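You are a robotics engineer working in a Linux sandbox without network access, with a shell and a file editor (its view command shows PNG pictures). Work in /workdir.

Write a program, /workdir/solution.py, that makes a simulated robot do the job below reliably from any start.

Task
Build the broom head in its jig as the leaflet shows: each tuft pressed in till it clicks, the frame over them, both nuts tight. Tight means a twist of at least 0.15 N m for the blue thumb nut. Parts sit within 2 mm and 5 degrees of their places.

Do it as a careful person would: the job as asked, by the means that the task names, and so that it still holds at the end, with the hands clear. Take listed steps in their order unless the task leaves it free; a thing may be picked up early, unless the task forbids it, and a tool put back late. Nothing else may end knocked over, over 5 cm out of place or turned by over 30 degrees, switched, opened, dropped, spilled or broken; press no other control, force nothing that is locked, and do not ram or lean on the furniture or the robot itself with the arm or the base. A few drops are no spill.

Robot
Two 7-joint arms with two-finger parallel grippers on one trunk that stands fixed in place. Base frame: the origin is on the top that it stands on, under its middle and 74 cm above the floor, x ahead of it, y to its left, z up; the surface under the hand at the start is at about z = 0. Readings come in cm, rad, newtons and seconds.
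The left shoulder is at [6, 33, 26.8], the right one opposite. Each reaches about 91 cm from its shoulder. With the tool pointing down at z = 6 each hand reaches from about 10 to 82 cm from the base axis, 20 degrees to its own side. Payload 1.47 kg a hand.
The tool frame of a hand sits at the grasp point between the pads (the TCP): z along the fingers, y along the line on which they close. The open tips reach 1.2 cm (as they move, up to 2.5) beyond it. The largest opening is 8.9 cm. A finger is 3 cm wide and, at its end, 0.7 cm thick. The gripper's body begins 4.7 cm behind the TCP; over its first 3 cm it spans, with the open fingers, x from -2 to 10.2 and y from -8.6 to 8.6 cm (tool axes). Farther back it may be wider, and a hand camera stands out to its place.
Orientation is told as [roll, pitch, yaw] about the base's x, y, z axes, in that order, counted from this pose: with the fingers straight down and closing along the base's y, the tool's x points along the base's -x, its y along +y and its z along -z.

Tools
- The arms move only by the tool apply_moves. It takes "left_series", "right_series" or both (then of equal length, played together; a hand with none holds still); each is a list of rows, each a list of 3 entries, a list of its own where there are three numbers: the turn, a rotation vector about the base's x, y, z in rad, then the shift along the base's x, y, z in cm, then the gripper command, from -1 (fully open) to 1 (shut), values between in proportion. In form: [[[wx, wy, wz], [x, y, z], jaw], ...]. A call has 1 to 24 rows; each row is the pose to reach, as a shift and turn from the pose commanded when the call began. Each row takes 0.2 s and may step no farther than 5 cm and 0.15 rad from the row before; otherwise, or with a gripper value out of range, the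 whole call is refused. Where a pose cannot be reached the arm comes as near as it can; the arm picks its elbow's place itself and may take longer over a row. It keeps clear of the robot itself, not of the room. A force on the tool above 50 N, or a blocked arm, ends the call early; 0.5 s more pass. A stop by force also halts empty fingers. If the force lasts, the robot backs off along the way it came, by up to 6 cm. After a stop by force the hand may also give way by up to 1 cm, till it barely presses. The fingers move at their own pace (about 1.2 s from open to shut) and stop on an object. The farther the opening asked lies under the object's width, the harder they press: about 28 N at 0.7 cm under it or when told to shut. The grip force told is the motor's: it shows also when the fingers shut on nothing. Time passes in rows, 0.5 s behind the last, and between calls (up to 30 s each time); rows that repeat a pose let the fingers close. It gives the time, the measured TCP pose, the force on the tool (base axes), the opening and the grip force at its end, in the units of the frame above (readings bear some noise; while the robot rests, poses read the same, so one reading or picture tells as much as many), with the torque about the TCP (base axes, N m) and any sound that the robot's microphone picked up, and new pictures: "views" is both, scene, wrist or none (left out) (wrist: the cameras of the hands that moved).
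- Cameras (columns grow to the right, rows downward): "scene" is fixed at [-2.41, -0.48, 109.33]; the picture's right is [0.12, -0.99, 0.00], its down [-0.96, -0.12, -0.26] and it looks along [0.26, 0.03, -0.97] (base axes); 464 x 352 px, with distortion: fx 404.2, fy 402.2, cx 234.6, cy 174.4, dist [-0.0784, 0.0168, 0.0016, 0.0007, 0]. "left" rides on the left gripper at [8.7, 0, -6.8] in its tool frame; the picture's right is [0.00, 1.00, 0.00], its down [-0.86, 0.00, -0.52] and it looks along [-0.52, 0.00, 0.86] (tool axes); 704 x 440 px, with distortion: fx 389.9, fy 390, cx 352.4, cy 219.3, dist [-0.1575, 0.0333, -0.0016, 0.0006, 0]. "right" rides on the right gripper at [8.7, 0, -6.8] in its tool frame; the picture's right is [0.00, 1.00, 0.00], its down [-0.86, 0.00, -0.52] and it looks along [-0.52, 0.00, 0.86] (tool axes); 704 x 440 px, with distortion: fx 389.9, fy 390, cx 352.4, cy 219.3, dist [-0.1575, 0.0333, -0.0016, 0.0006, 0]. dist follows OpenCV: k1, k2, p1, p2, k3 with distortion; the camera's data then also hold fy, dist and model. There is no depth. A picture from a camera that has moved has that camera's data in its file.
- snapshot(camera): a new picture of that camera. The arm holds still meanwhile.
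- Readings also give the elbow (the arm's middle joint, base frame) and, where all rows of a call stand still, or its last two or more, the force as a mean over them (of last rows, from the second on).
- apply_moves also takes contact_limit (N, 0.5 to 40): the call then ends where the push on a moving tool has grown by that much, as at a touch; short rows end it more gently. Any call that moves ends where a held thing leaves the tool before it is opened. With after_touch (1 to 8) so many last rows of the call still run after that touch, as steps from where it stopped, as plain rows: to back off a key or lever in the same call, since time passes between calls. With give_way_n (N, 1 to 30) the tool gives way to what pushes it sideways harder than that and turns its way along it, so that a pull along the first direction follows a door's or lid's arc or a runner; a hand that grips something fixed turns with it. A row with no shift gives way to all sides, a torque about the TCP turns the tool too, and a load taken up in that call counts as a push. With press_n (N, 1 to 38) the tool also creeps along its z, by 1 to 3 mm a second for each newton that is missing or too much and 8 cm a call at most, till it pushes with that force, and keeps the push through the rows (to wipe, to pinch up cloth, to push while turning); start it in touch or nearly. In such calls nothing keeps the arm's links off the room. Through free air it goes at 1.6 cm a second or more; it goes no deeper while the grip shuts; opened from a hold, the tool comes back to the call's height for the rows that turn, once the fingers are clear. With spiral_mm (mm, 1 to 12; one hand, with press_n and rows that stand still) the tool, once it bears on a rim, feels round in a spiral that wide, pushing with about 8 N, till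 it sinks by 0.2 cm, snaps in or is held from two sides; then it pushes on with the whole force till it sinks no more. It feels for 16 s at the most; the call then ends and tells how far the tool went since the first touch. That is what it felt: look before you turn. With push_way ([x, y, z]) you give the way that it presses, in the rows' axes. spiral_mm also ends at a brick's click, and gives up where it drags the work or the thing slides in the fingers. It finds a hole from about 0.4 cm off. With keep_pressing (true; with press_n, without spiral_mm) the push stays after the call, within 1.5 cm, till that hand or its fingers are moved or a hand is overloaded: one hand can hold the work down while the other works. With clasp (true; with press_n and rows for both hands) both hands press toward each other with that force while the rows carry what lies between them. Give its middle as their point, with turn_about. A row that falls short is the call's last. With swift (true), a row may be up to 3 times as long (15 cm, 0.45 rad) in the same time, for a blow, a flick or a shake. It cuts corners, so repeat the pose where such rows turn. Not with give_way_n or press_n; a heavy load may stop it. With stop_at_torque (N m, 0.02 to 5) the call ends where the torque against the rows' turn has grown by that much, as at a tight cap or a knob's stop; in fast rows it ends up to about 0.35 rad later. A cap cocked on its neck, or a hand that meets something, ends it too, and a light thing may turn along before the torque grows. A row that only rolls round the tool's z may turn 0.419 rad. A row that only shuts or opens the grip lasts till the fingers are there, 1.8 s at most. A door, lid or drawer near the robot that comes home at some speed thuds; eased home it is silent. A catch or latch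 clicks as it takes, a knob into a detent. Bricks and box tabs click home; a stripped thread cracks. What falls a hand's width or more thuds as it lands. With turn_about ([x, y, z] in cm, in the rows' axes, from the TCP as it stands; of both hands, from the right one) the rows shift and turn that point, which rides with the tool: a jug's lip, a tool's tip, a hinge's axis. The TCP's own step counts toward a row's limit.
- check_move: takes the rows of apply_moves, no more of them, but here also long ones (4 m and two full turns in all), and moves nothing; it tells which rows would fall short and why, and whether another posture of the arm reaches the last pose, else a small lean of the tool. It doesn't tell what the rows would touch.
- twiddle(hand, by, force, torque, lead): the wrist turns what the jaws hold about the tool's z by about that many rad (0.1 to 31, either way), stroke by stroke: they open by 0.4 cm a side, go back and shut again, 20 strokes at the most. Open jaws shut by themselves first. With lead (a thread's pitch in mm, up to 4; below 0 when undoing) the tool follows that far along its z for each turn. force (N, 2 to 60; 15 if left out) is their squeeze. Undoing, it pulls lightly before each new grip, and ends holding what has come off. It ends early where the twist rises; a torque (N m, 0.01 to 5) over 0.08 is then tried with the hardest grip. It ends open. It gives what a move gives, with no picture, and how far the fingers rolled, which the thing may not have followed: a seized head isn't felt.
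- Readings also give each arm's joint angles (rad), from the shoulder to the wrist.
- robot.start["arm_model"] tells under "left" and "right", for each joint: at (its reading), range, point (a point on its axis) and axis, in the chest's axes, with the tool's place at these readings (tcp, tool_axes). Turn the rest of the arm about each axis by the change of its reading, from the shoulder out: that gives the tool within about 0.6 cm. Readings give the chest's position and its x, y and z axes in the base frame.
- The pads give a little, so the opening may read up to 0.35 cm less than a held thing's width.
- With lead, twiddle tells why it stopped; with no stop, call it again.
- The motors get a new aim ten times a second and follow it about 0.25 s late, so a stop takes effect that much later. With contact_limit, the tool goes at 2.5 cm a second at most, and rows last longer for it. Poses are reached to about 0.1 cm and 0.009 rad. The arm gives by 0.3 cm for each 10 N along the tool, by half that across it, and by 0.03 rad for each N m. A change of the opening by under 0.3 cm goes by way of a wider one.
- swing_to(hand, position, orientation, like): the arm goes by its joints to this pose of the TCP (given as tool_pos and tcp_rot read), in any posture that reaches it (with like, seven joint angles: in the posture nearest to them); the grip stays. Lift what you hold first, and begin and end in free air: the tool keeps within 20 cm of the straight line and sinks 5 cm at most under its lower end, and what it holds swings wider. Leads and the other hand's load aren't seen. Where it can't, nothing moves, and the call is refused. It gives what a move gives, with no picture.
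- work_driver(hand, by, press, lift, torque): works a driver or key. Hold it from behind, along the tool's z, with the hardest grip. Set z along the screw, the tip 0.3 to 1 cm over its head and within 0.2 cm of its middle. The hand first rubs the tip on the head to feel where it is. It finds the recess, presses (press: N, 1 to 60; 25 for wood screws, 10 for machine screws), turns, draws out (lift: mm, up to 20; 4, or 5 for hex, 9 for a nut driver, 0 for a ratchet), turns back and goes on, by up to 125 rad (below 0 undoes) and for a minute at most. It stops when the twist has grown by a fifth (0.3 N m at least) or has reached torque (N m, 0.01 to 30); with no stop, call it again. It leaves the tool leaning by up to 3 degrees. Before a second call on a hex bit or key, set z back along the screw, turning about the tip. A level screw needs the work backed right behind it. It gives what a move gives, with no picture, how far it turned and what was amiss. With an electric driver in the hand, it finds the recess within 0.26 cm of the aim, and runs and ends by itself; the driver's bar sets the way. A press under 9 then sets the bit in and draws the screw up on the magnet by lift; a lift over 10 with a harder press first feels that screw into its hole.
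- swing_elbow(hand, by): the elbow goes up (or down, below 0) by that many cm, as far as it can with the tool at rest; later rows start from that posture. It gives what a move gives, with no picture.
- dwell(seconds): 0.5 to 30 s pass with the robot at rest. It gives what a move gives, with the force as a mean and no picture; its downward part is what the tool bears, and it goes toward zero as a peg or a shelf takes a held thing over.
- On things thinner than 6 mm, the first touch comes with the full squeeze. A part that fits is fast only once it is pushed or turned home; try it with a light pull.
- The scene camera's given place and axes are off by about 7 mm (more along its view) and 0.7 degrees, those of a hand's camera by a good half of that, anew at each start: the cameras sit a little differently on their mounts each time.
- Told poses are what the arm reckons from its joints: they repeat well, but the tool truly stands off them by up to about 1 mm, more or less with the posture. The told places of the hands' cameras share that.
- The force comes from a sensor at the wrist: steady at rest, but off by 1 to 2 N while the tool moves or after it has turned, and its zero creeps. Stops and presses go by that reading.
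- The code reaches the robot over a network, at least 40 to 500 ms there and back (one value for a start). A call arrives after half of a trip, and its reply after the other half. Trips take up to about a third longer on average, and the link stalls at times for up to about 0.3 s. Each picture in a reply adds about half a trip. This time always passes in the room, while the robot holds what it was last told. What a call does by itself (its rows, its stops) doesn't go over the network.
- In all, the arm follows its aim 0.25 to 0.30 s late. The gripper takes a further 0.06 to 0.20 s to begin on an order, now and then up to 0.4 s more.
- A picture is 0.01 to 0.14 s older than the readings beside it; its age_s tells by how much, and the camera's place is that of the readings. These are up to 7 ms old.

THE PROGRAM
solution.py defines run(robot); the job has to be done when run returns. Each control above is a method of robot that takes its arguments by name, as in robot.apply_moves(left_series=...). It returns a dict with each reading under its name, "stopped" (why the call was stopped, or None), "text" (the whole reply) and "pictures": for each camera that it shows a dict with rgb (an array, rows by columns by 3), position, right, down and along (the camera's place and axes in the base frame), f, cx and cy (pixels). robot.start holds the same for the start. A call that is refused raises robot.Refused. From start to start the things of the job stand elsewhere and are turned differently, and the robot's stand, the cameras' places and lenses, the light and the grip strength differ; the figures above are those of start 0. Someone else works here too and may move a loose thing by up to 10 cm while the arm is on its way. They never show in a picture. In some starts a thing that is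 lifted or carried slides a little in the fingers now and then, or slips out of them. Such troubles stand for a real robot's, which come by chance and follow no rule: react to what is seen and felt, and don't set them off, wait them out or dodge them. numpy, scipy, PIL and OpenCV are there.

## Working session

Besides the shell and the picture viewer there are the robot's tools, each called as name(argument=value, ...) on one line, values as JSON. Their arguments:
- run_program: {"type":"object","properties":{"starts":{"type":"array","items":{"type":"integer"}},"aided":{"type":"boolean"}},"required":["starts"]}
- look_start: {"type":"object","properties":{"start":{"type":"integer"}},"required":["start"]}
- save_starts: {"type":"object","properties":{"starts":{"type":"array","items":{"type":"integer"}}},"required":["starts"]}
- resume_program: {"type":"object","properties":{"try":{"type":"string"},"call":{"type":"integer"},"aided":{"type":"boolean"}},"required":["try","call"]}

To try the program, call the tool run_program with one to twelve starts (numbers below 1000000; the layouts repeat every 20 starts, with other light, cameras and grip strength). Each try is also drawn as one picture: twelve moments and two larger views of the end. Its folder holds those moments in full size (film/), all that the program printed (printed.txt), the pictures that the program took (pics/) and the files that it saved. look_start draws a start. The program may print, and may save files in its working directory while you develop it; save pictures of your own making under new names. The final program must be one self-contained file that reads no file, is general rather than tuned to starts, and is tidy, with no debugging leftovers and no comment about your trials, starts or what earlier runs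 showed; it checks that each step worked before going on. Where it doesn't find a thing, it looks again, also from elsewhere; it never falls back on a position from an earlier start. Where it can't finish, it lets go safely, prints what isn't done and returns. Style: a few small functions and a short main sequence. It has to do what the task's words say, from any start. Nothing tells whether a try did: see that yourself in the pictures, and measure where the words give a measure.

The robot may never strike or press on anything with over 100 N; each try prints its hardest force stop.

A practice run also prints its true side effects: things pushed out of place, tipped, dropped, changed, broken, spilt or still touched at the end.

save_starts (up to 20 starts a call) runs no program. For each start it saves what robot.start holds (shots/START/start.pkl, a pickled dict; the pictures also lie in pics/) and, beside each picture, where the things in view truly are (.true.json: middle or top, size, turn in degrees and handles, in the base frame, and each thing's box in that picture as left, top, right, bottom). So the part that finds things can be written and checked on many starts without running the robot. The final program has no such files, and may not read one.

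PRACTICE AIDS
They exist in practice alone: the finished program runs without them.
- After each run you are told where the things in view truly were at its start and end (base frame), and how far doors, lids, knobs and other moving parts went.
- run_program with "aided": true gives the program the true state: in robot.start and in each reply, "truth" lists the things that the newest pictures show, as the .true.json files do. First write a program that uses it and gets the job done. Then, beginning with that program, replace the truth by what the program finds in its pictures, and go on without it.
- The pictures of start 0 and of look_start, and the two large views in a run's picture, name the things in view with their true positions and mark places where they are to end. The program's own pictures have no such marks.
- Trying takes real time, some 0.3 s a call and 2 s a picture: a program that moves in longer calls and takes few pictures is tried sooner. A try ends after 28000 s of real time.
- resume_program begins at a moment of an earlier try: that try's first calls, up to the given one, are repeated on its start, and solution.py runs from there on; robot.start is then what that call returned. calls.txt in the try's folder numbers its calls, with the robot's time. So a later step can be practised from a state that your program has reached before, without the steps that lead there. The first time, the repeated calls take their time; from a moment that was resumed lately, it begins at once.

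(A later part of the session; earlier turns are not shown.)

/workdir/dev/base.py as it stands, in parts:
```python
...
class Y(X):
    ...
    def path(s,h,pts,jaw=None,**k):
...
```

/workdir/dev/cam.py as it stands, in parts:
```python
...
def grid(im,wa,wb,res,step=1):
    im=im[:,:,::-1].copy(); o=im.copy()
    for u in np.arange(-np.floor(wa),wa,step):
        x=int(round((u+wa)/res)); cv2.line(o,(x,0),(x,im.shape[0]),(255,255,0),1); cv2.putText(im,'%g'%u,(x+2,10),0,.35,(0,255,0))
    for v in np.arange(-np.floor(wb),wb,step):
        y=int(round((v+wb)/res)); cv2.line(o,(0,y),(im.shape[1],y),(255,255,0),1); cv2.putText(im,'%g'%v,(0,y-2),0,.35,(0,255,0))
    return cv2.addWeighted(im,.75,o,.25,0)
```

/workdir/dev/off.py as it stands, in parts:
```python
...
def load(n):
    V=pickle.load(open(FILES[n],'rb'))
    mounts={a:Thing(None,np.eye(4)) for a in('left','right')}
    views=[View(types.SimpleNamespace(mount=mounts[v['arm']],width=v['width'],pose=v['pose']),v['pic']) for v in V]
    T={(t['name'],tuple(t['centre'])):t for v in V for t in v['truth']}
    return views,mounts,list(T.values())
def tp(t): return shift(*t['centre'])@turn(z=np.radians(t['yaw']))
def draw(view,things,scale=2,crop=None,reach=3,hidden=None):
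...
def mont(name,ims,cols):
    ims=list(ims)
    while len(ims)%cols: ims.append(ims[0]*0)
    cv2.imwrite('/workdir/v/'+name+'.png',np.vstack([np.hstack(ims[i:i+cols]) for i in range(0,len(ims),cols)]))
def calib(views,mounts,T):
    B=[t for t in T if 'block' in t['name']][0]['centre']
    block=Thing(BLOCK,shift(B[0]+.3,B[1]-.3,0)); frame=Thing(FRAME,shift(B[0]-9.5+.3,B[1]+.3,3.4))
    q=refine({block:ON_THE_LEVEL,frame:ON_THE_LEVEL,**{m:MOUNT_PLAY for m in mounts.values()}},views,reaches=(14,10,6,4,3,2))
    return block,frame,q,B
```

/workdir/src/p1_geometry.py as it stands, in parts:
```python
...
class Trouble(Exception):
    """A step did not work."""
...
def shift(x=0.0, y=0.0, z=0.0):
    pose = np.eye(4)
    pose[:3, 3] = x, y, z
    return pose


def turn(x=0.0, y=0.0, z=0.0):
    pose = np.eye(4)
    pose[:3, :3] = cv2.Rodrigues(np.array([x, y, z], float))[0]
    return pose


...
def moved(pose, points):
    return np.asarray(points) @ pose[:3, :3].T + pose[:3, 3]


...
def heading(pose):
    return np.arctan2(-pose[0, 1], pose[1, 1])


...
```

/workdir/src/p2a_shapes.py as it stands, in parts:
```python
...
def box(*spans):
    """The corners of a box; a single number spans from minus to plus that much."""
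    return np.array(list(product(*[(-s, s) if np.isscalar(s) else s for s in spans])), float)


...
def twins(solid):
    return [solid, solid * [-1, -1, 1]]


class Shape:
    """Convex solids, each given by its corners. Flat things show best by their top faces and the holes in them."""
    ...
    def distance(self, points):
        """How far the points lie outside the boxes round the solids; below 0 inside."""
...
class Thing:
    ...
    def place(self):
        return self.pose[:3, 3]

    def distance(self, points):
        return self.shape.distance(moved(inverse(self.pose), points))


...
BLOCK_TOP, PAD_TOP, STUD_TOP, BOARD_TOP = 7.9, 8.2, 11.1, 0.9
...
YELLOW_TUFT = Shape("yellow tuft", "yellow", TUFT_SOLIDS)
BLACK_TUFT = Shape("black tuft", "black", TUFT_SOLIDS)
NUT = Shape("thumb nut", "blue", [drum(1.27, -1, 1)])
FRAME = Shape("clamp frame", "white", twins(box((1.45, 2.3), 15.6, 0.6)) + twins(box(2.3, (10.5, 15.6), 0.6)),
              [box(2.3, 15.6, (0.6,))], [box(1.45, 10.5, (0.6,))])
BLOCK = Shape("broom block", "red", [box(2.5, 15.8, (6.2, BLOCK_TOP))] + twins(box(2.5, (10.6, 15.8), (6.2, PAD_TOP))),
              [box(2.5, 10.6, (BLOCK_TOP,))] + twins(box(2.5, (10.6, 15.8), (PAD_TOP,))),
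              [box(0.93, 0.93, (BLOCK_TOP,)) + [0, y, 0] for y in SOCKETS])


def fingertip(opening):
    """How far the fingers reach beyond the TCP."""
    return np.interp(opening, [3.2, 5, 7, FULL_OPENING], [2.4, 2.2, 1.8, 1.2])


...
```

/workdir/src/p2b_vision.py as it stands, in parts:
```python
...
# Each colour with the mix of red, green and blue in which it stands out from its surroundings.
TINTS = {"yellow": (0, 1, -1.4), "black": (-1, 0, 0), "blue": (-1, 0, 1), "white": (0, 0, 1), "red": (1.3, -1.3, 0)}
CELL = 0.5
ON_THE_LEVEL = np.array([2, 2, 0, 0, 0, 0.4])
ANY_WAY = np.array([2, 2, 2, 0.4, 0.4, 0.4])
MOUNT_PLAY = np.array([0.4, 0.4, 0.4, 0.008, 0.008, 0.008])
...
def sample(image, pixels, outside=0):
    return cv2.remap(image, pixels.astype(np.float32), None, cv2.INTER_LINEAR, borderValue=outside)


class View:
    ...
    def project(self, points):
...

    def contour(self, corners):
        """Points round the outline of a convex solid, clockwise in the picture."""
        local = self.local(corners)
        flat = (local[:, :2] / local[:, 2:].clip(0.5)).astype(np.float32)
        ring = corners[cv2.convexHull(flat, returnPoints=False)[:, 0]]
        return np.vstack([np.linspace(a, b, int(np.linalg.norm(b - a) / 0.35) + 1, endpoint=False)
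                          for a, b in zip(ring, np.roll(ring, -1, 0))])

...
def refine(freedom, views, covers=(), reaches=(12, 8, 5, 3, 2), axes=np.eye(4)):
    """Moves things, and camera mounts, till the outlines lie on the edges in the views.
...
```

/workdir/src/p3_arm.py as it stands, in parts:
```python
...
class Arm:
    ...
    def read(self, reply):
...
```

View /workdir/v/a.png

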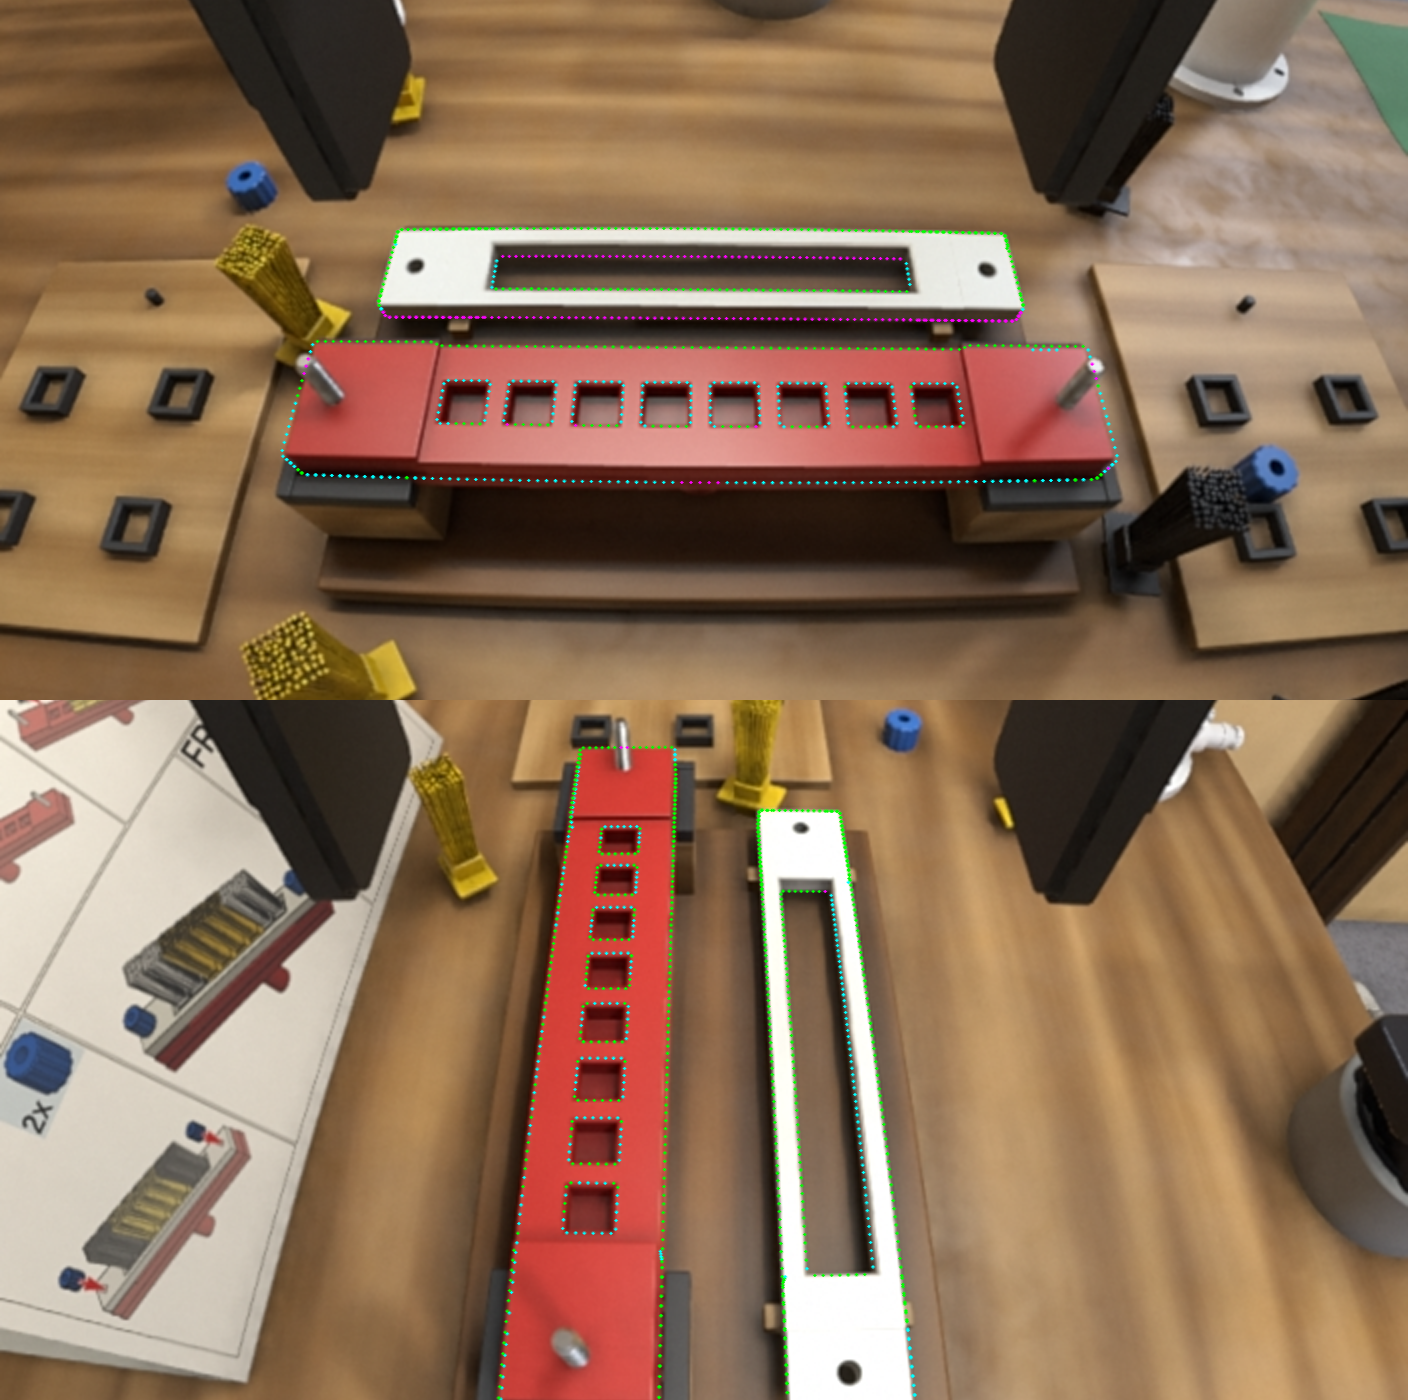

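```bash
cd /workdir && python3 - <<'E'
import cv2,numpy as np
fs=['005_start1/t1.3','005_start1/t6.5','005_start16/t-1.3','005_start16/t9.1','006_start16/f1','006_start16/n0','006_start16/n1','010_start16/n1']
ims=[cv2.resize(cv2.imread(f'runs/{f}.png')[:,232:472],None,fx=1.6,fy=1.6,interpolation=cv2.INTER_CUBIC) for f in fs]
cv2.imwrite('v/a.png',np.vstack([np.hstack(ims[:4]),np.hstack(ims[4:])]))
E
```

```text
(no output)
```

View /workdir/v/a.png

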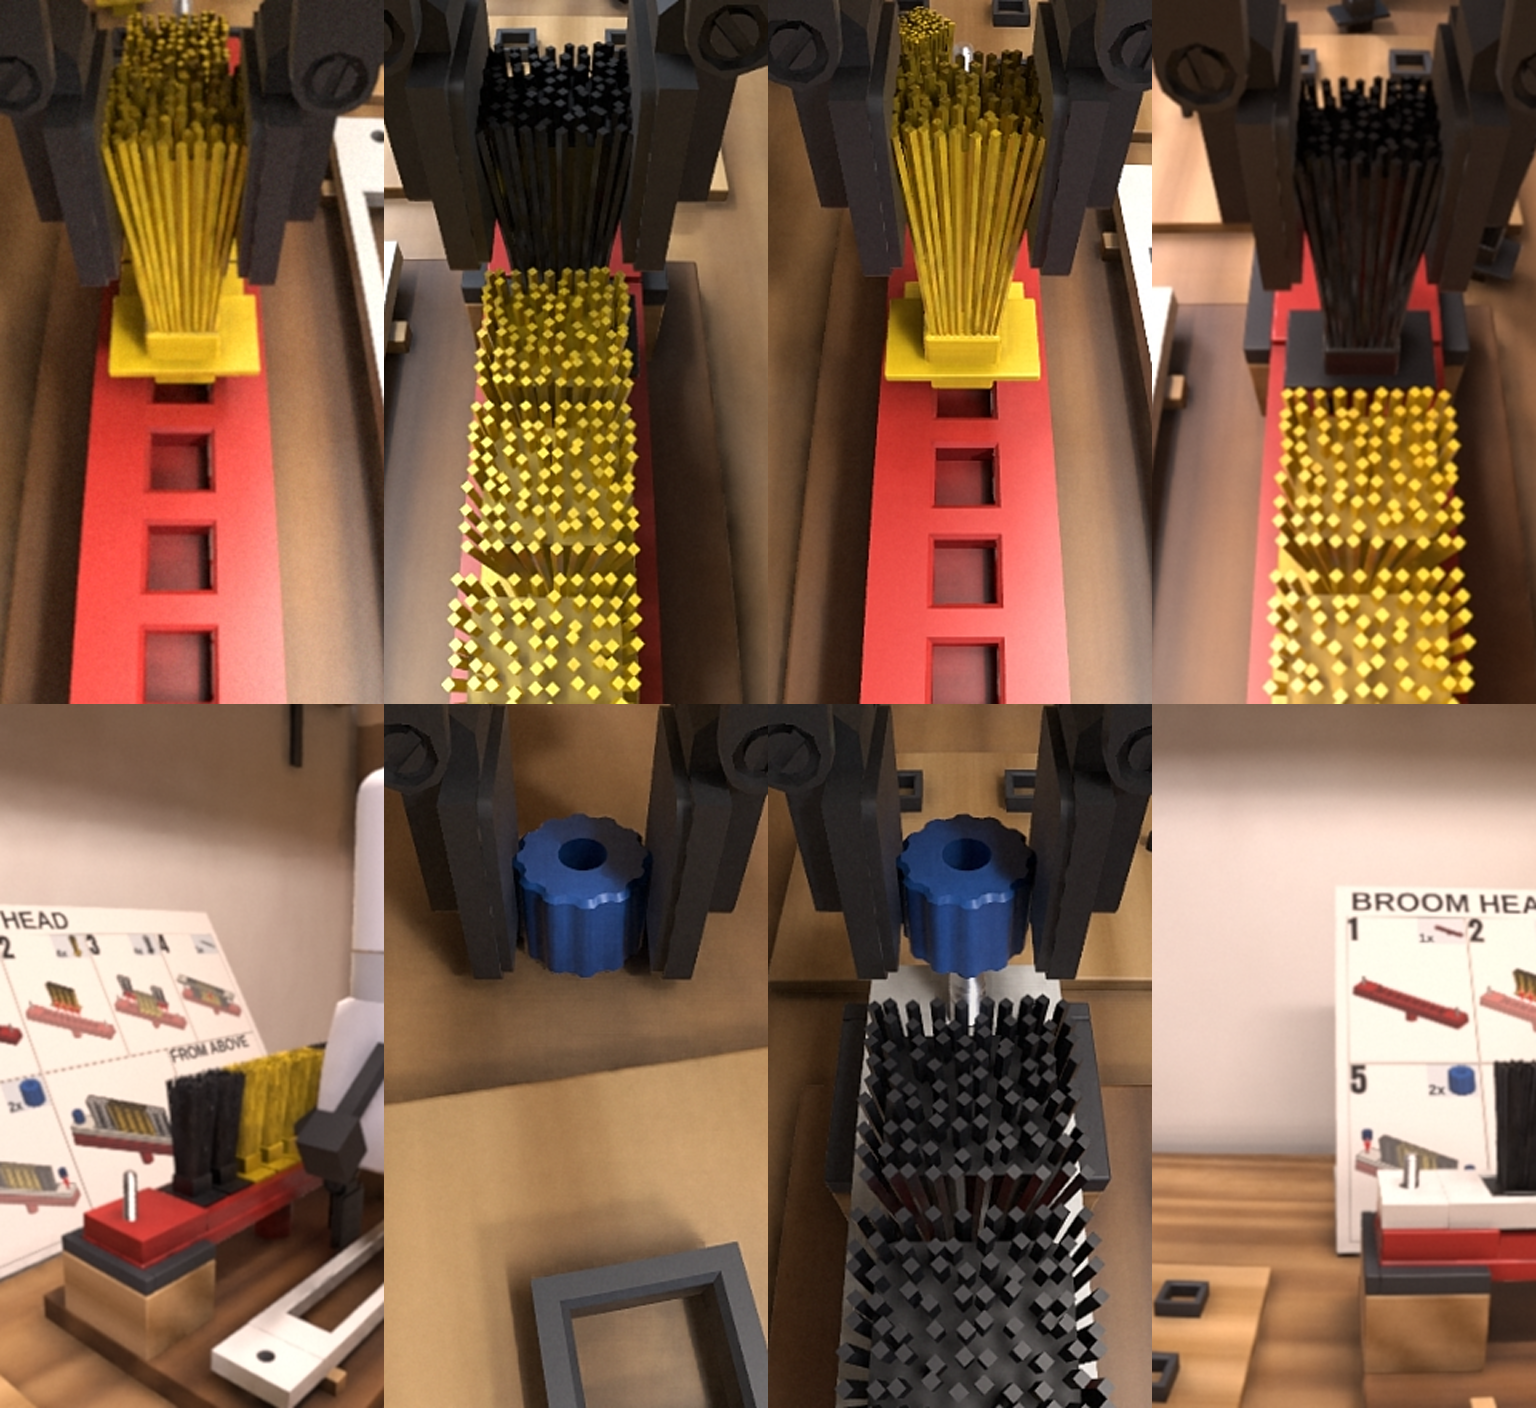

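```bash
cd /workdir && sed -i 's/\[box(0.93, 0.93, (BLOCK_TOP,))/[box(0.84, 0.84, (BLOCK_TOP - 0.1,))/; s/\[box(2.3, 15.6, (0.6,))\], \[box(1.45, 10.5, (0.6,))\]/[box(2.32, 15.6, (0.6,))], [box(1.41, 10.45, (0.5,))]/' src/p2a_shapes.py && python3 dev/t2.py;  sed -i 's/"red": (1.3, -1.3, 0)/"red": (1.2, -0.9, 0)/' src/p2b_vision.py; python3 dev/t2.py | grep -v white; sed -i 's/"red": (1.2, -0.9, 0)/"red": (1, -1.2, 1)/' src/p2b_vision.py; python3 dev/t2.py | grep -v white
```

```text
('red', 'hole', 'x', 'sil') 6400 nan 0.02 [-0.43 -0.01  0.58] mm
('red', 'hole', 'x', 'wallvis') 6400 nan 0.00 [-0.61  0.12  0.48] mm
('red', 'hole', 'y', 'sil') 6400 nan 0.00 [-0.26  0.15  0.61] mm
('red', 'hole', 'y', 'wallvis') 6400 nan 0.00 [-0.54 -0.03  0.66] mm
('red', 'out', 'x', 'sil') 9760 nan 0.00 [0.09 0.28 0.52] mm
('red', 'out', 'x', 'wallvis') 9760 nan 0.13 [-0.55  1.36  2.  ] mm
('red', 'pad', 'x', 'sil') 4142 nan 0.00 [-0.43 -0.15  0.05] mm
('red', 'pad', 'x', 'wallvis') 4634 nan 0.05 [-0.41  0.03  1.81] mm
('red', 'pad', 'y', 'sil') 2921 nan 0.14 [-1.55 -1.03 -0.21] mm
('red', 'pad', 'y', 'wallvis') 600 nan 0.00 [-1.12  1.43  1.89] mm
('red', 'step', 'y', 'sil') 582 nan 0.07 [-2.82 -2.19 -1.75] mm
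('red', 'step', 'y', 'wallvis') 607 nan 0.00 [0.18 0.61 1.09] mm
('white', 'hole', 'x', 'sil') 9600 nan 0.00 [-0.36 -0.09  0.1 ] mm
('white', 'hole', 'x', 'wallvis') 9600 nan 0.00 [-0.32 -0.04  0.28] mm
('white', 'hole', 'y', 'sil') 720 nan 0.00 [-0.31 -0.07  0.15] mm
('white', 'hole', 'y', 'wallvis') 2160 nan 0.00 [-0.01  0.32  0.78] mm
('white', 'out', 'x', 'sil') 14259 nan 0.00 [-0.27 -0.07  0.1 ] mm
('white', 'out', 'x', 'wallvis') 14254 nan 0.00 [-0.02  0.17  0.37] mm
('white', 'out', 'y', 'sil') 3355 nan 0.00 [-0.59 -0.16  0.1 ] mm
('white', 'out', 'y', 'wallvis') 560 nan 0.00 [-0.09  0.09  0.37] mm
[ 0.06 -0.1   0.12 -0.22  0.07  0.05 -0.03  0.01] [0.2  0.25 0.44 0.23 0.31 0.36 0.07 0.06] 0.8484846360066826 0.7900579921210014
('red', 'hole', 'x', 'sil') 6400 nan 0.01 [-0.41 -0.05  0.48] mm
('red', 'hole', 'x', 'wallvis') 6400 nan 0.00 [-0.43  0.    0.29] mm
('red', 'hole', 'y', 'sil') 6400 nan 0.00 [-0.34  0.05  0.42] mm
('red', 'hole', 'y', 'wallvis') 6400 nan 0.00 [-0.43 -0.02  0.36] mm
('red', 'out', 'x', 'sil') 9760 nan 0.00 [0.1  0.28 0.54] mm
('red', 'out', 'x', 'wallvis') 9760 nan 0.09 [-0.56  0.56  1.96] mm
('red', 'pad', 'x', 'sil') 4144 nan 0.00 [-0.46 -0.14  0.09] mm
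('red', 'pad', 'x', 'wallvis') 4635 nan 0.02 [-0.36 -0.    1.68] mm
('red', 'pad', 'y', 'sil') 2922 nan 0.14 [-1.55 -1.06 -0.15] mm
('red', 'pad', 'y', 'wallvis') 600 nan 0.00 [-1.28  1.08  1.72] mm
('red', 'step', 'y', 'sil') 570 nan 0.02 [-2.71 -2.06 -1.64] mm
('red', 'step', 'y', 'wallvis') 596 nan 0.00 [0.48 0.84 1.25] mm
[ 0.05 -0.1   0.12 -0.22  0.08  0.04 -0.04  0.01] [0.21 0.26 0.44 0.23 0.32 0.37 0.07 0.06] 0.8650292797538824 0.8104854169708423
('red', 'hole', 'x', 'sil') 6400 nan 0.02 [-0.52 -0.2   0.5 ] mm
('red', 'hole', 'x', 'wallvis') 6400 nan 0.00 [-0.67 -0.06  0.23] mm
('red', 'hole', 'y', 'sil') 6400 nan 0.01 [-0.61 -0.06  0.36] mm
('red', 'hole', 'y', 'wallvis') 6400 nan 0.00 [-0.52 -0.09  0.21] mm
('red', 'out', 'x', 'sil') 9760 nan 0.00 [0.1  0.27 0.57] mm
('red', 'out', 'x', 'wallvis') 9760 nan 0.07 [-0.61  0.25  1.95] mm
('red', 'pad', 'x', 'sil') 4141 nan 0.00 [-0.47 -0.14  0.17] mm
('red', 'pad', 'x', 'wallvis') 4633 nan 0.01 [-0.48  0.03  1.4 ] mm
('red', 'pad', 'y', 'sil') 2923 nan 0.14 [-1.72 -1.06 -0.09] mm
('red', 'pad', 'y', 'wallvis') 600 nan 0.00 [-1.38 -1.08  1.18] mm
('red', 'step', 'y', 'sil') 586 nan 0.01 [-2.48 -1.85 -1.52] mm
('red', 'step', 'y', 'wallvis') 617 nan 0.00 [0.7  0.96 1.37] mm
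[ 0.04 -0.1   0.13 -0.21  0.09  0.03 -0.04  0.02] [0.21 0.25 0.44 0.23 0.32 0.38 0.07 0.06] 0.8612233630996584 0.8150751321283735
```

```bash
cd /workdir && sed -i 's/"red": (1, -1.2, 1)/"red": (1.2, -0.9, 0)/' src/p2b_vision.py && sed -i 's/\[box(2.5, 10.6, (BLOCK_TOP,))\] + twins(box(2.5, (10.6, 15.8), (PAD_TOP,)))/[box(2.53, 10.7, (BLOCK_TOP,))] + twins(box(2.5, (10.7, 15.7), (PAD_TOP,)))/' src/p2a_shapes.py && cat > dev/t3.py <<'E'
exec(open('/workdir/dev/off.py').read())
sys.path.insert(0,'dev'); from cam import grid
views,mounts,T=load(18)
block,frame,q,B=calib(views,mounts,T)
def warp(v,o,a,b,wa,wb,res,step=1):
    u=np.arange(-wa,wa+1e-9,res); w=np.arange(-wb,wb+1e-9,res)
    P=np.array(o)+u[None,:,None]*np.array(a)+w[:,None,None]*np.array(b)
    return grid(sample(v.picture['rgb'],v.project(P)),wa,wb,res,step)
bd=[t for t in T if 'yellow tuft board' in t['name']][0]; print(bd)
bd2=[t for t in T if 'black tuft board' in t['name']][0]
print([t for t in T if 'tub' in t['name'] or 'leaflet' in t['name'] or 'jig' in t['name']])
c=bd['centre'];c2=bd2['centre']
ims=[warp(views[13],[c[0],c[1],1.9],[1,0,0],[0,1,0],12,12,.045),warp(views[6],[c2[0],c2[1],1.9],[1,0,0],[0,1,0],12,12,.045),
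 warp(views[1],[B[0]-4,B[1]+8,2.8],[1,0,0],[0,1,0],12,12,.045),warp(views[2],[B[0]+3.5,B[1]+8,0],[0,1,0],[0,0,-1],12,12,.045),
 warp(views[5],[B[0]-4,B[1]+16.5,0],[1,0,0],[0,0,-1],12,12,.045),warp(views[2],[0,0,0],[1,0,0],[0,1,0],12,12,.045)]
mont('a',ims,3)
E
python3 dev/t3.py
```

```text
{'name': 'yellow tuft board', 'centre': [37.5, -35.5, 1.0], 'size': [17.0, 21.0, 1.9], 'yaw': -90.0, 'tilt': 0, 'foot_top_z': [0.0, 1.9]}
[{'name': 'broom jig', 'centre': [35.5, -5.0, 3.4], 'size': [33.0, 20.0, 6.8], 'yaw': -90.0, 'tilt': 0, 'foot_top_z': [0.0, 6.8]}, {'name': 'broom head leaflet', 'centre': [64.0, -11.5, 13.3], 'size': [42.0, 19.3, 26.5], 'yaw': -92.0, 'tilt': 0, 'foot_top_z': [0.0, 26.5]}, {'name': 'blue washing tub', 'centre': [40.0, 58.0, 3.5], 'size': [29.0, 26.0, 7.0], 'yaw': -90.0, 'tilt': 0, 'foot_top_z': [0.0, 7.0]}]
```

View /workdir/v/a.png

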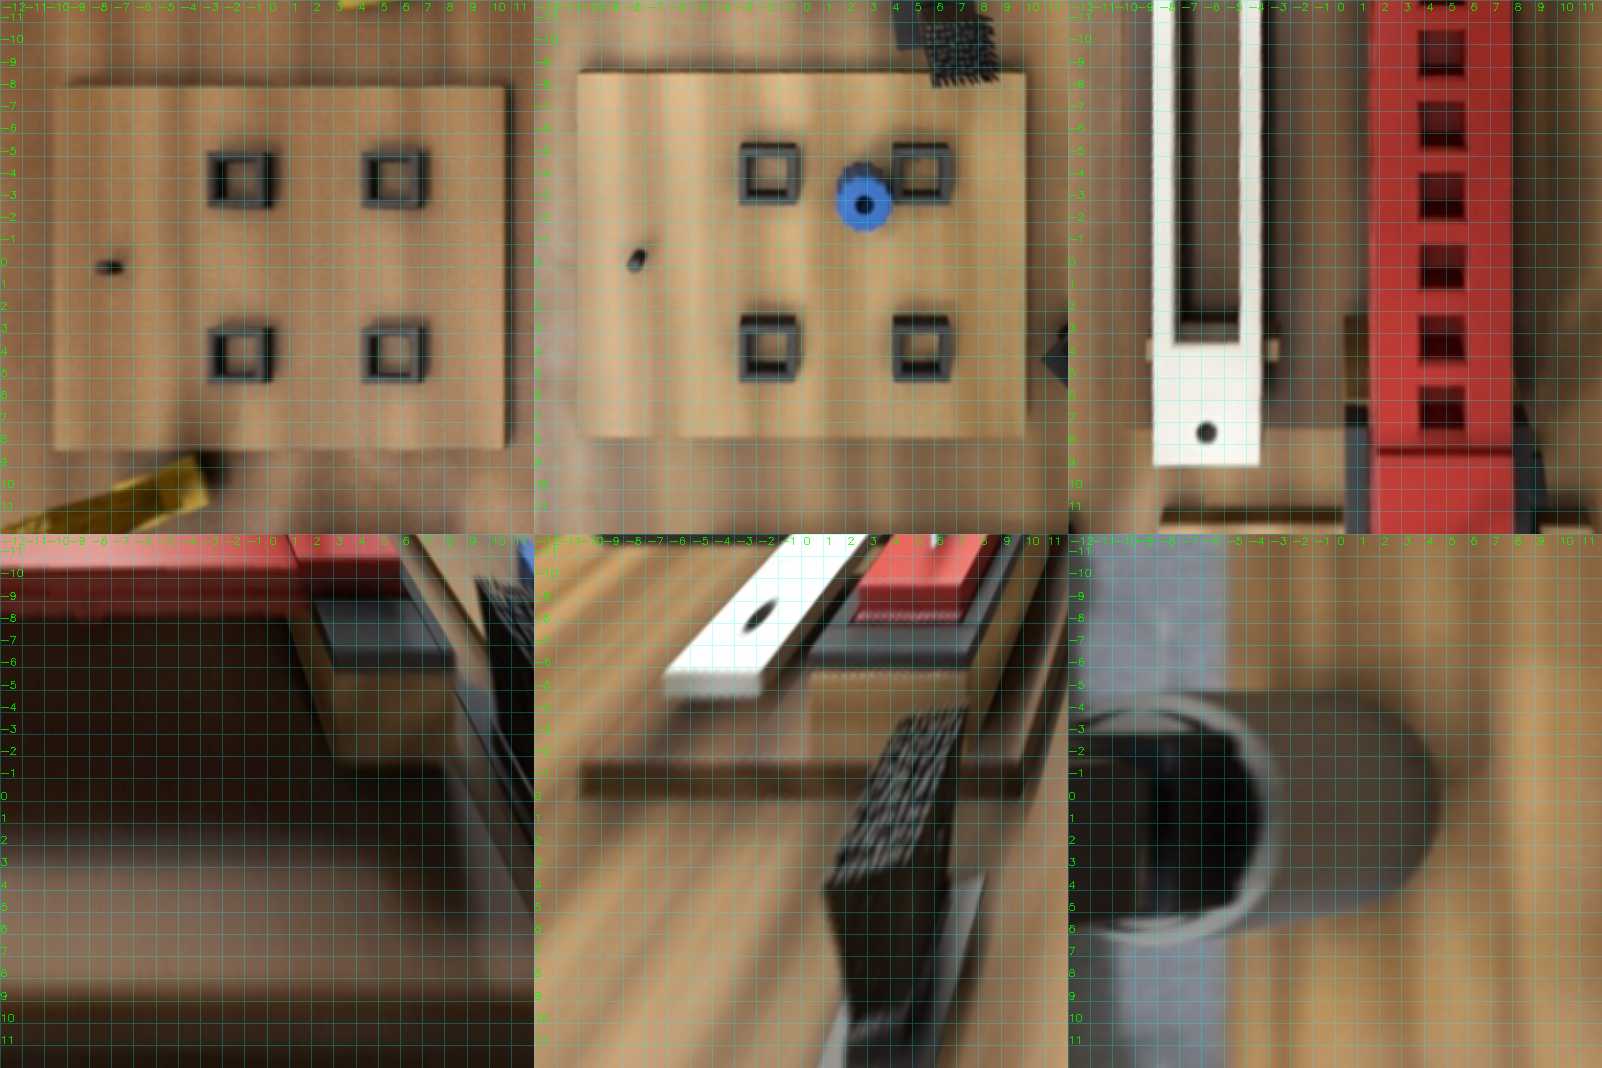

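```bash
cd /workdir && python3 - <<'E'
p='src/p2a_shapes.py'; s=open(p).read()
b=s.index('\n\ndef fingertip')
s=s[:b]+'''HOLDERS = [box(1.3, 1.3, (BOARD_TOP, 1.9)) + [x, y, 0] for x in (-1.5, 5.5) for y in (-4, 4)]
BOARD = Shape("tuft board", "black", [box(10.5, 8.5, (0, BOARD_TOP)), box((-7.8, -7.2), 0.3, (0, 1.9))] + HOLDERS, HOLDERS)
LEAFLET = Shape("leaflet", "white", [box((0.53 * z, 19.5), 21, (0, z + 2)) for z in range(0, 26, 2)],
                [box((0, 2), 21, (0, 1))])
JIG = Shape("jig", None, [box((-14, 6), 16.5, (0, 1.6)), box(1.6, 1.6, (0, 6.2))]
            + twins(box(3.5, (10.7, 16.5), (0, 6.8))) + twins(box(0.4, (13.8, 14.6), (0, STUD_TOP))))
'''+s[b:]
open(p,'w').write(s)
E
cat > src/p2c_search.py <<'E'


def hull(thing, points):
    return Thing(Shape("", None, thing.shape.faces), thing.pose).distance(points)


class Search:
    """Finds things in a set of views, from the places over the bench on whose colour the views agree."""

    def __init__(self, views, low, high):
        self.views = views
        self.places = np.moveaxis(np.mgrid[low[0]:high[0]:CELL, low[1]:high[1]:CELL, CELL / 2:12:CELL], 0, -1)
        self.share, seen = dict.fromkeys(TINTS, 0), 0.5
        for view in views:
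            pixels = view.project(self.places.reshape(len(self.places), -1, 3))
            seen = seen + sample(1 - view.fingers, pixels)
            for colour, mask in view.colours.items():
                self.share[colour] += sample(mask * (1 - view.fingers), pixels)
        self.share = {colour: (hits / seen).reshape(self.places.shape[:3]) for colour, hits in self.share.items()}

    def rule_out(self, thing, margin=0.5):
        for share in self.share.values():
            share[share > 0.2] *= thing.distance(self.places[share > 0.2]) > margin

    def match(self, shape, turns, height=None):
        """The shape in the pose in which it covers most of its colour and has least of it round about."""
        seen = Shape(shape.name, shape.colour, shape.faces)
        probes = np.random.default_rng(0).uniform(seen.corners.min(0) - [1.5, 1.5, 0],
                                                  seen.corners.max(0) + [1.5, 1.5, 0], (3000, 3))
        gaps = seen.distance(probes)
        probes = np.vstack([probes[gaps.argmin()], probes[gaps < -0.15][:59], probes[abs(gaps - 1) < 0.3][:40]])
        weights = np.repeat([1 / 60, -1 / 40], [60, 40])

        share = self.share[shape.colour]
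        likely = share > 0.4
        if height is not None:
            likely &= abs(self.places[..., 2] - probes[0, 2] - height) <= CELL / 2
        if not likely.any():
            raise Trouble(f"no {shape.name} is in sight")
        padded = np.pad(share, [(0, 40), (0, 0), (0, 20)])
        strides = np.array(padded.strides) // padded.itemsize
        seeds = np.argwhere(likely) @ strides
        scores = np.array([padded.take(seeds[:, None] + np.rint(moved(way, probes - probes[0]) / CELL).astype(int)
                                       @ strides, mode="clip") @ weights for way in turns])
        way, seed = np.unravel_index(scores.argmax(), scores.shape)
        pose = shift(*self.places[likely][seed]) @ turns[way] @ shift(*-probes[0])
        pose[2, 3] = pose[2, 3] if height is None else height
        self.score = scores.max()
        return Thing(shape, pose)

    def fixture(self, shape, height=0.0):
        return self.match(shape, [turn(z=yaw) for yaw in np.arange(-0.5, 0.51, 0.025)], height)

    def part(self, shape):
        """The most likely part of this shape, standing or lying, and how well its outline matches."""
        quarter = np.pi / 2
        if shape is NUT:
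            turns = [np.eye(4)]
            lookalikes = turns + [turn(z=k * quarter / 2) @ turn(y=quarter) for k in range(4)]
        else:
            turns = [turn(z=k * quarter / 3) for k in range(6)] + [
                turn(z=k * quarter / 6) @ turn(y=tip) @ turn(z=roll)
                for k in range(24) for tip in (1.0, 1.3, 1.6) for roll in (0, quarter)]
            lookalikes = [turn(y=flip) @ turn(z=roll) for flip in (0, np.pi) for roll in (0, 1.05, 2.1)]
        guess = self.match(shape, turns)
        views = [view for view in self.views if view.shows(guess.place)]
        rivals = [Thing(shape, guess.pose @ other) for other in lookalikes]
        fits = [refine({rival: ANY_WAY}, views, reaches=(8, 8, 6, 4, 3, 2, 2)) for rival in rivals]
        self.fits = fits
        self.rule_out(guess, margin=1)
        return rivals[np.argmax(fits)], max(fits)
E
python3 - <<'E'
p='/workdir/src/p2b_vision.py'; s=open(p).read()
s=s.replace('''    def contour(self''','''    def shows(self, place):
        return sample(self.fingers, self.project([[place]]), outside=1).item() < 0.5

    def contour(self''')
open(p,'w').write(s)
p='/workdir/src/p2c_search.py'; s=open(p).read()
s=s[:2]+s[s.index('class Search'):]
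open(p,'w').write(s)
E
cat > dev/t4.py <<'E'
exec(open('/workdir/dev/off.py').read())
for n in map(int,sys.argv[1:]):
    views,mounts,T=load(n); t0=time.time()
    def cmp(th,key):
        c=[t for t in T if key in t['name']]; p=moved(th.pose,[9.65,0,0]) if key=='leaflet' else th.place
        t=min(c,key=lambda t:np.linalg.norm(p[:2]-t['centre'][:2])); return t,p-t['centre']
    b1=Search(views[:1],(10,-40),(65,40)).fixture(BLOCK)
    lo,hi=b1.place[:2]-[32,58],b1.place[:2]+[24,54]
    S=Search(views[:4]+views[8:12],lo,hi); block=S.fixture(BLOCK); frame=S.fixture(FRAME,3.4)
    e=[cmp(b1,'block')[1][:2],cmp(block,'block')[1][:2],cmp(frame,'frame')[1][:2]]
    q=refine({block:ON_THE_LEVEL,frame:ON_THE_LEVEL,**{m:MOUNT_PLAY for m in mounts.values()}},views[:4]+views[8:12],reaches=(14,10,6,4,3,2))
    S=Search(views,lo,hi)
    lf=S.fixture(LEAFLET); t,d=cmp(lf,'leaflet')
    print('==',n,*e,'q %.2f'%q,'leaf',d[:2],'%.0f'%(np.degrees(heading(lf.pose))-90-t['yaw']),end=' ')
    for th in(block,frame,Thing(JIG,block.pose),lf,Thing(Shape('',None,[box((-12.5,13.5),(48.5,77.5),(0,7))]),block.pose)): S.rule_out(th)
    for k in range(2):
        b=S.fixture(BOARD); q=refine({b:ON_THE_LEVEL},views,reaches=(6,4,2)); t,d=cmp(b,'board'); print('| bd %.2f %.2f'%(S.score,q),d[:2],'%.0f'%(np.degrees(heading(b.pose))-90-t['yaw']),end=' '); S.rule_out(b,.3)
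    print('%.0fs'%(time.time()-t0))
    for sh,key,cnt in((YELLOW_TUFT,'yellow br',4),(BLACK_TUFT,'black br',4),(NUT,'nut',2)):
        for k in range(cnt+1):
            try: th,q=S.part(sh)
            except Trouble: continue
            t,d=cmp(th,key); tilt=np.degrees(np.arccos(th.pose[2,2]))
            dy=(np.degrees(heading(th.pose))-t['yaw']+90)%180-90
            ok=np.abs(d).max()<.25 and abs(tilt-t['tilt'])<4 and (sh is NUT or abs(dy)<4) and q>.5 and not t['tilt']
            if k==cnt: ok=q<.3
            if not ok: print('  ',key,k,'s %.2f q %.2f'%(S.score,q),np.array(S.fits),th.place,d,'tilt %.0f/%.0f dyaw %.0f'%(tilt,t['tilt'],dy))
    print('   %.0fs'%(time.time()-t0))
E
export OMP_NUM_THREADS=1 OPENBLAS_NUM_THREADS=1; (python3 dev/t4.py 0 1 3 > /tmp/a.txt 2>&1 & python3 dev/t4.py 13 14 6 > /tmp/b.txt 2>&1; wait); cat /tmp/a.txt /tmp/b.txt
```

```text
Traceback (most recent call last):
  File "/workdir/dev/t4.py", line 7, in <module>
    b1=Search(views[:1],(10,-40),(65,40)).fixture(BLOCK)
  File "<string>", line 337, in fixture
  File "<string>", line 328, in match
ValueError: matmul: Input operand 1 has a mismatch in its core dimension 0, with gufunc signature (n?,k),(k,m?)->(n?,m?) (size 100 is different from 41)
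Traceback (most recent call last):
  File "/workdir/dev/t4.py", line 7, in <module>
    b1=Search(views[:1],(10,-40),(65,40)).fixture(BLOCK)
  File "<string>", line 337, in fixture
  File "<string>", line 328, in match
ValueError: matmul: Input operand 1 has a mismatch in its core dimension 0, with gufunc signature (n?,k),(k,m?)->(n?,m?) (size 100 is different from 41)
```

```bash
cd /workdir && python3 - <<'E'
p='src/p2a_shapes.py'; s=open(p).read()
a=s.index('HOLDERS = '); b=s.index('JIG = ')
s=s[:a]+'''HOLDERS = Shape("tuft board", "black", [box(1.3, 1.3, (BOARD_TOP, 1.9)) + [x, y, 0] for x in (-1.5, 5.5) for y in (-4, 4)]
                + [box((-7.8, -7.2), 0.3, (BOARD_TOP, 1.9))])
BOARD = Shape("tuft board", None, [box(10.5, 8.5, (0, BOARD_TOP))])
LEAFLET_FOOT = Shape("leaflet", "white", [box((0, 2), 21, (0, 1))])
LEAFLET = Shape("leaflet", None, [box((0.53 * z, 19.5), 21, (0, z + 2)) for z in range(0, 26, 2)])
'''+s[b:]
open(p,'w').write(s)
p='src/p2c_search.py'; s=open(p).read()
s=s.replace('''        seen = Shape(shape.name, shape.colour, shape.faces)
''','').replace('seen.corners','shape.corners').replace('seen.distance','shape.distance')
open(p,'w').write(s)
E
sed -i 's/S.fixture(LEAFLET)/S.fixture(LEAFLET_FOOT)/; s/Thing(JIG,block.pose),lf,/Thing(JIG,block.pose),Thing(LEAFLET,lf.pose),/; s/S.fixture(BOARD)/S.fixture(HOLDERS)/' dev/t4.py
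export OMP_NUM_THREADS=1 OPENBLAS_NUM_THREADS=1; (python3 dev/t4.py 0 1 3 > /tmp/a.txt 2>&1 & python3 dev/t4.py 13 14 6 > /tmp/b.txt 2>&1; wait); cat /tmp/a.txt /tmp/b.txt
```

```text
== 0 [-0.26  0.34] [0.31 0.  ] [-0.2   0.51] q 0.86 leaf [0.4  0.01] 1 | bd 0.59 0.51 [0.32 0.02] 1 | bd 0.52 0.33 [ 0.06 -0.03] 1 5s
   yellow br 0 s 0.66 q 0.48 [0.32 0.33 0.48 0.32 0.28 0.26] [ 52.88 -24.47   4.41] [0.08 0.23 0.11] tilt 4/0 dyaw 1
   yellow br 2 s 0.61 q 0.48 [0.48 0.32 0.34 0.22 0.28 0.18] [ 19.18 -29.19   4.32] [ 0.08 -0.29  0.02] tilt 3/0 dyaw -0
   yellow br 3 s 0.59 q 0.48 [0.33 0.48 0.33 0.2  0.19 0.17] [ 23.43 -22.24   4.35] [ 0.13 -0.24  0.05] tilt 1/0 dyaw 5
   black br 0 s 0.63 q 0.43 [0.27 0.27 0.43 0.33 0.33 0.24] [34.93 35.32  5.21] [-0.47  0.02  0.01] tilt 0/0 dyaw -1
   black br 1 s 0.63 q 0.23 [0.15 0.23 0.13 0.13 0.2  0.18] [ 6.66 -2.39  9.96] [-28.74 -37.69   4.76] tilt 98/0 dyaw 12
   black br 2 s 0.62 q 0.27 [0.27 0.25 0.2  0.26 0.22 0.2 ] [48.28 32.16  3.47] [-0.12  0.36 -1.73] tilt 2/0 dyaw 15
   black br 3 s 0.60 q 0.33 [0.33 0.23 0.28 0.25 0.21 0.23] [46.88 26.64  5.03] [-0.32  0.24 -0.17] tilt 2/0 dyaw 11
   nut 0 s 0.75 q 0.43 [0.43 0.39 0.37 0.39 0.35] [ 50.52 -17.56   0.93] [-0.18  0.14 -0.07] tilt 8/0 dyaw 61
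   nut 1 s 0.49 q 0.10 [0.05 0.09 0.04 0.09 0.1 ] [28.35 57.66  7.33] [-15.25  34.76   6.13] tilt 99/90 dyaw -43
   35s
== 1 [-1.05  0.78] [0.02 0.45] [-0.3   0.42] q 0.88 leaf [ 0.21 -0.26] 0 | bd 0.58 0.60 [-0.05 -0.  ] -0 | bd 0.53 0.63 [ 0.08 -0.02] -0 6s
   black br 2 s 0.68 q 0.29 [0.28 0.29 0.28 0.27 0.25 0.25] [34.09 38.12  4.28] [ 0.29  0.22 -0.92] tilt 2/0 dyaw 40
   black br 3 s 0.62 q 0.24 [0.24 0.22 0.22 0.2  0.24 0.22] [44.62 50.24  1.08] [ 1.12  2.04 -3.22] tilt 108/0 dyaw -36
   nut 0 s 0.71 q 0.46 [0.46 0.32 0.34 0.32 0.32] [21.71 -1.45  0.82] [ 0.01 -0.05 -0.18] tilt 8/0 dyaw -24
   nut 1 s 0.70 q 0.60 [0.6  0.44 0.44 0.44 0.43] [43.34 28.11  1.77] [ 0.04  0.01 -0.13] tilt 6/0 dyaw 52
   32s
== 3 [0.24 1.34] [ 0.1  -0.46] [-0.01 -0.02] q 0.83 leaf [ 0.7  -0.39] 1 | bd 0.54 0.57 [ 0.03 -0.01] 0 | bd 0.47 0.62 [ 0.28 -0.03] 0 5s
   yellow br 0 s 0.70 q 0.56 [0.56 0.4  0.46 0.2  0.18 0.19] [ 53.08 -32.94   1.14] [ 0.18  0.16 -0.06] tilt 92/90 dyaw -0
   yellow br 1 s 0.69 q 0.65 [0.65 0.35 0.65 0.35 0.25 0.25] [ 50.34 -48.74   4.62] [0.14 0.06 0.32] tilt 2/0 dyaw -0
   yellow br 4 s 0.49 q 0.34 [0.23 0.22 0.2  0.34 0.19 0.05] [ 53.14 -51.76   2.26] [ 2.94 -2.96 -2.04] tilt 67/0 dyaw 51
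   black br 3 s 0.61 q 0.16 [0.15 0.16 0.16 0.16 0.15 0.14] [35.   40.3   0.71] [ 0.3   0.8  -3.59] tilt 61/0 dyaw 42
   black br 4 s 0.56 q 0.33 [0.29 0.3  0.33 0.22 0.3  0.26] [17.56 47.42  0.77] [-4.74 16.42 -3.53] tilt 82/0 dyaw -61
   nut 0 s 0.75 q 0.53 [0.53 0.45 0.42 0.42 0.41] [29.74 27.04  1.64] [-0.06 -0.06 -0.26] tilt 10/0 dyaw -76
   nut 1 s 0.68 q 0.49 [0.49 0.3  0.34 0.32 0.34] [21.06 -7.85  0.85] [ 0.16 -0.25 -0.15] tilt 8/0 dyaw 89
   35s
== 13 [0.24 0.34] [-0.19  0.  ] [-0.51  0.48] q 0.84 leaf [ 0.3  -2.29] 1 | bd 0.58 0.47 [0.36 0.1 ] 1 | bd 0.51 0.44 [-0.5  0.1] 1 5s
   yellow br 0 s 0.65 q 0.49 [0.25 0.49 0.31 0.18 0.18 0.25] [ 25.13 -35.13   5.26] [ 0.33 -0.13  0.06] tilt 1/0 dyaw -1
   yellow br 1 s 0.65 q 0.47 [0.33 0.24 0.47 0.22 0.21 0.26] [ 44.12 -15.23   4.46] [0.02 0.37 0.16] tilt 1/0 dyaw -0
   yellow br 2 s 0.63 q 0.43 [0.43 0.24 0.27 0.27 0.24 0.22] [ 44.15 -22.17   4.41] [0.15 0.23 0.11] tilt 1/0 dyaw -0
   yellow br 3 s 0.63 q 0.54 [0.54 0.34 0.53 0.2  0.17 0.28] [ 17.79 -43.52   4.23] [ 0.29 -0.42 -0.07] tilt 1/0 dyaw -1
   black br 0 s 0.73 q 0.46 [0.35 0.28 0.31 0.42 0.46 0.41] [47.51 17.25  1.05] [ 0.01  0.15 -0.15] tilt 91/90 dyaw 0
   black br 1 s 0.66 q 0.44 [0.44 0.25 0.28 0.37 0.32 0.29] [40.36 29.43  4.74] [-0.34  0.23 -0.46] tilt 1/0 dyaw 1
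   black br 2 s 0.65 q 0.29 [0.25 0.22 0.29 0.2  0.2  0.19] [31.94 13.62  4.19] [-0.26 -0.08 -1.01] tilt 3/0 dyaw -83
   black br 3 s 0.62 q 0.35 [0.22 0.31 0.3  0.33 0.35 0.34] [33.52 34.24  2.43] [-0.08  0.14 -0.27] tilt 75/73 dyaw -41
   black br 4 s 0.57 q 0.32 [0.28 0.22 0.25 0.32 0.27 0.2 ] [12.93 42.05  1.53] [-20.67   7.95  -1.17] tilt 89/73 dyaw 61
   nut 0 s 0.75 q 0.46 [0.4  0.37 0.38 0.46 0.46] [41.11 10.16  1.26] [-0.39  0.16  0.06] tilt 88/90 dyaw -90
   nut 1 s 0.71 q 0.41 [0.41 0.33 0.32 0.39 0.36] [ 35.43 -36.76   1.93] [0.33 0.14 0.03] tilt 20/0 dyaw -73
   31s
== 14 [ 0.24 -0.16] [ 0.01 -0.52] [-0.1   0.61] q 0.88 leaf [0.4  0.01] 2 | bd 0.60 0.70 [-0.04  0.01] 0 | bd 0.58 0.68 [ 0.09 -0.03] 0 6s
   black br 1 s 0.61 q 0.51 [0.51 0.29 0.31 0.31 0.26 0.24] [29.79 33.    2.35] [-0.01 -0.   -0.15] tilt 78/79 dyaw 19
   black br 2 s 0.59 q 0.29 [0.14 0.29 0.26 0.19 0.2  0.14] [ 4.68 -1.01 10.09] [-12.42 -37.51   5.79] tilt 63/0 dyaw -68
   black br 3 s 0.73 q 0.27 [0.25 0.25 0.24 0.17 0.27 0.22] [ 4.13 -0.71  5.65] [-12.97 -37.21   1.35] tilt 101/0 dyaw -56
   nut 0 s 0.77 q 0.69 [0.69 0.53 0.49 0.53 0.54] [42.72 46.43  1.87] [-0.08  0.13 -0.03] tilt 8/0 dyaw -0
   nut 1 s 0.73 q 0.65 [0.65 0.52 0.52 0.5  0.53] [ 41.5  -29.59   1.04] [0.   0.11 0.04] tilt 12/0 dyaw 14
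   31s
== 6 [-0.05 -0.22] [ 0.02 -0.55] [-0.3   0.42] q 0.88 leaf [ 0.4  -0.17] 1 | bd 0.61 0.60 [-0.22  0.07] -0 | bd 0.59 0.65 [0.1  0.01] -0 6s
   yellow br 3 s 0.61 q 0.55 [0.26 0.55 0.29 0.25 0.17 0.28] [ 23.01 -10.25   4.46] [-0.19  0.25  0.16] tilt 2/0 dyaw 2
   yellow br 4 s 0.59 q 0.41 [0.3  0.41 0.41 0.38 0.28 0.27] [ 53.39 -35.9    2.44] [ 5.19 -6.   -1.86] tilt 86/0 dyaw 4
   black br 3 s 0.59 q 0.19 [0.17 0.18 0.15 0.19 0.16 0.18] [ 2.49 -2.32  4.42] [-15.81 -36.42   0.12] tilt 175/0 dyaw 89
   nut 0 s 0.73 q 0.59 [0.59 0.47 0.46 0.47 0.43] [ 29.16 -34.51   0.82] [-0.14 -0.01 -0.18] tilt 13/0 dyaw -4
   nut 1 s 0.62 q 0.46 [0.46 0.32 0.33 0.34 0.35] [34.86 30.99  1.3 ] [-0.14 -0.01 -0.2 ] tilt 21/28 dyaw 16
   32s
```

```bash
cd /workdir && cat > dev/t5.py <<'E'
exec(open('/workdir/dev/off.py').read())
ims=[]
for n,key,sh,xy in((0,'yellow br',YELLOW_TUFT,(19.1,-28.9)),(0,'black br',BLACK_TUFT,(35.4,35.3)),(1,'black br',BLACK_TUFT,(33.8,37.9)),(1,'black br',BLACK_TUFT,(43.5,48.2)),(1,'nut',NUT,(21.7,-1.4)),(0,'nut',NUT,(43.6,22.9))):
    views,mounts,T=load(n); block,frame,q,B=calib(views[:4]+views[8:12],mounts,T)
    t=[t for t in T if key in t['name'] and tuple(t['centre'][:2])==xy][0]; th=Thing(sh,tp(t))
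    vs=[v for v in views if v.shows(th.place)]
    row=[]
    for v in vs[:8]:
        im=draw(v,[th],scale=1.5 if sh is not NUT else 3,crop=200).copy(); cv2.putText(im,str(views.index(v)),(3,14),0,.5,(0,255,0)); row.append(im)
    ims+=row+[row[0]*0]*(8-len(row))
    q=refine({th:ANY_WAY},vs,reaches=(6,4,3,2,2)); print(q,th.place-t['centre'])
mont('a',ims,8)
E
python3 dev/t5.py
```

```text
0.4775108922443771 [ 0.02 -0.3  -0.  ]
0.42114336266408753 [-0.46  0.03 -0.01]
0.5118600694074132 [0.06 0.06 0.14]
0.573063696362452 [-0.    0.02 -0.2 ]
0.466609408676848 [ 0.04 -0.02 -0.14]
0.20471240833010895 [-0.19 -0.03 -0.19]
```

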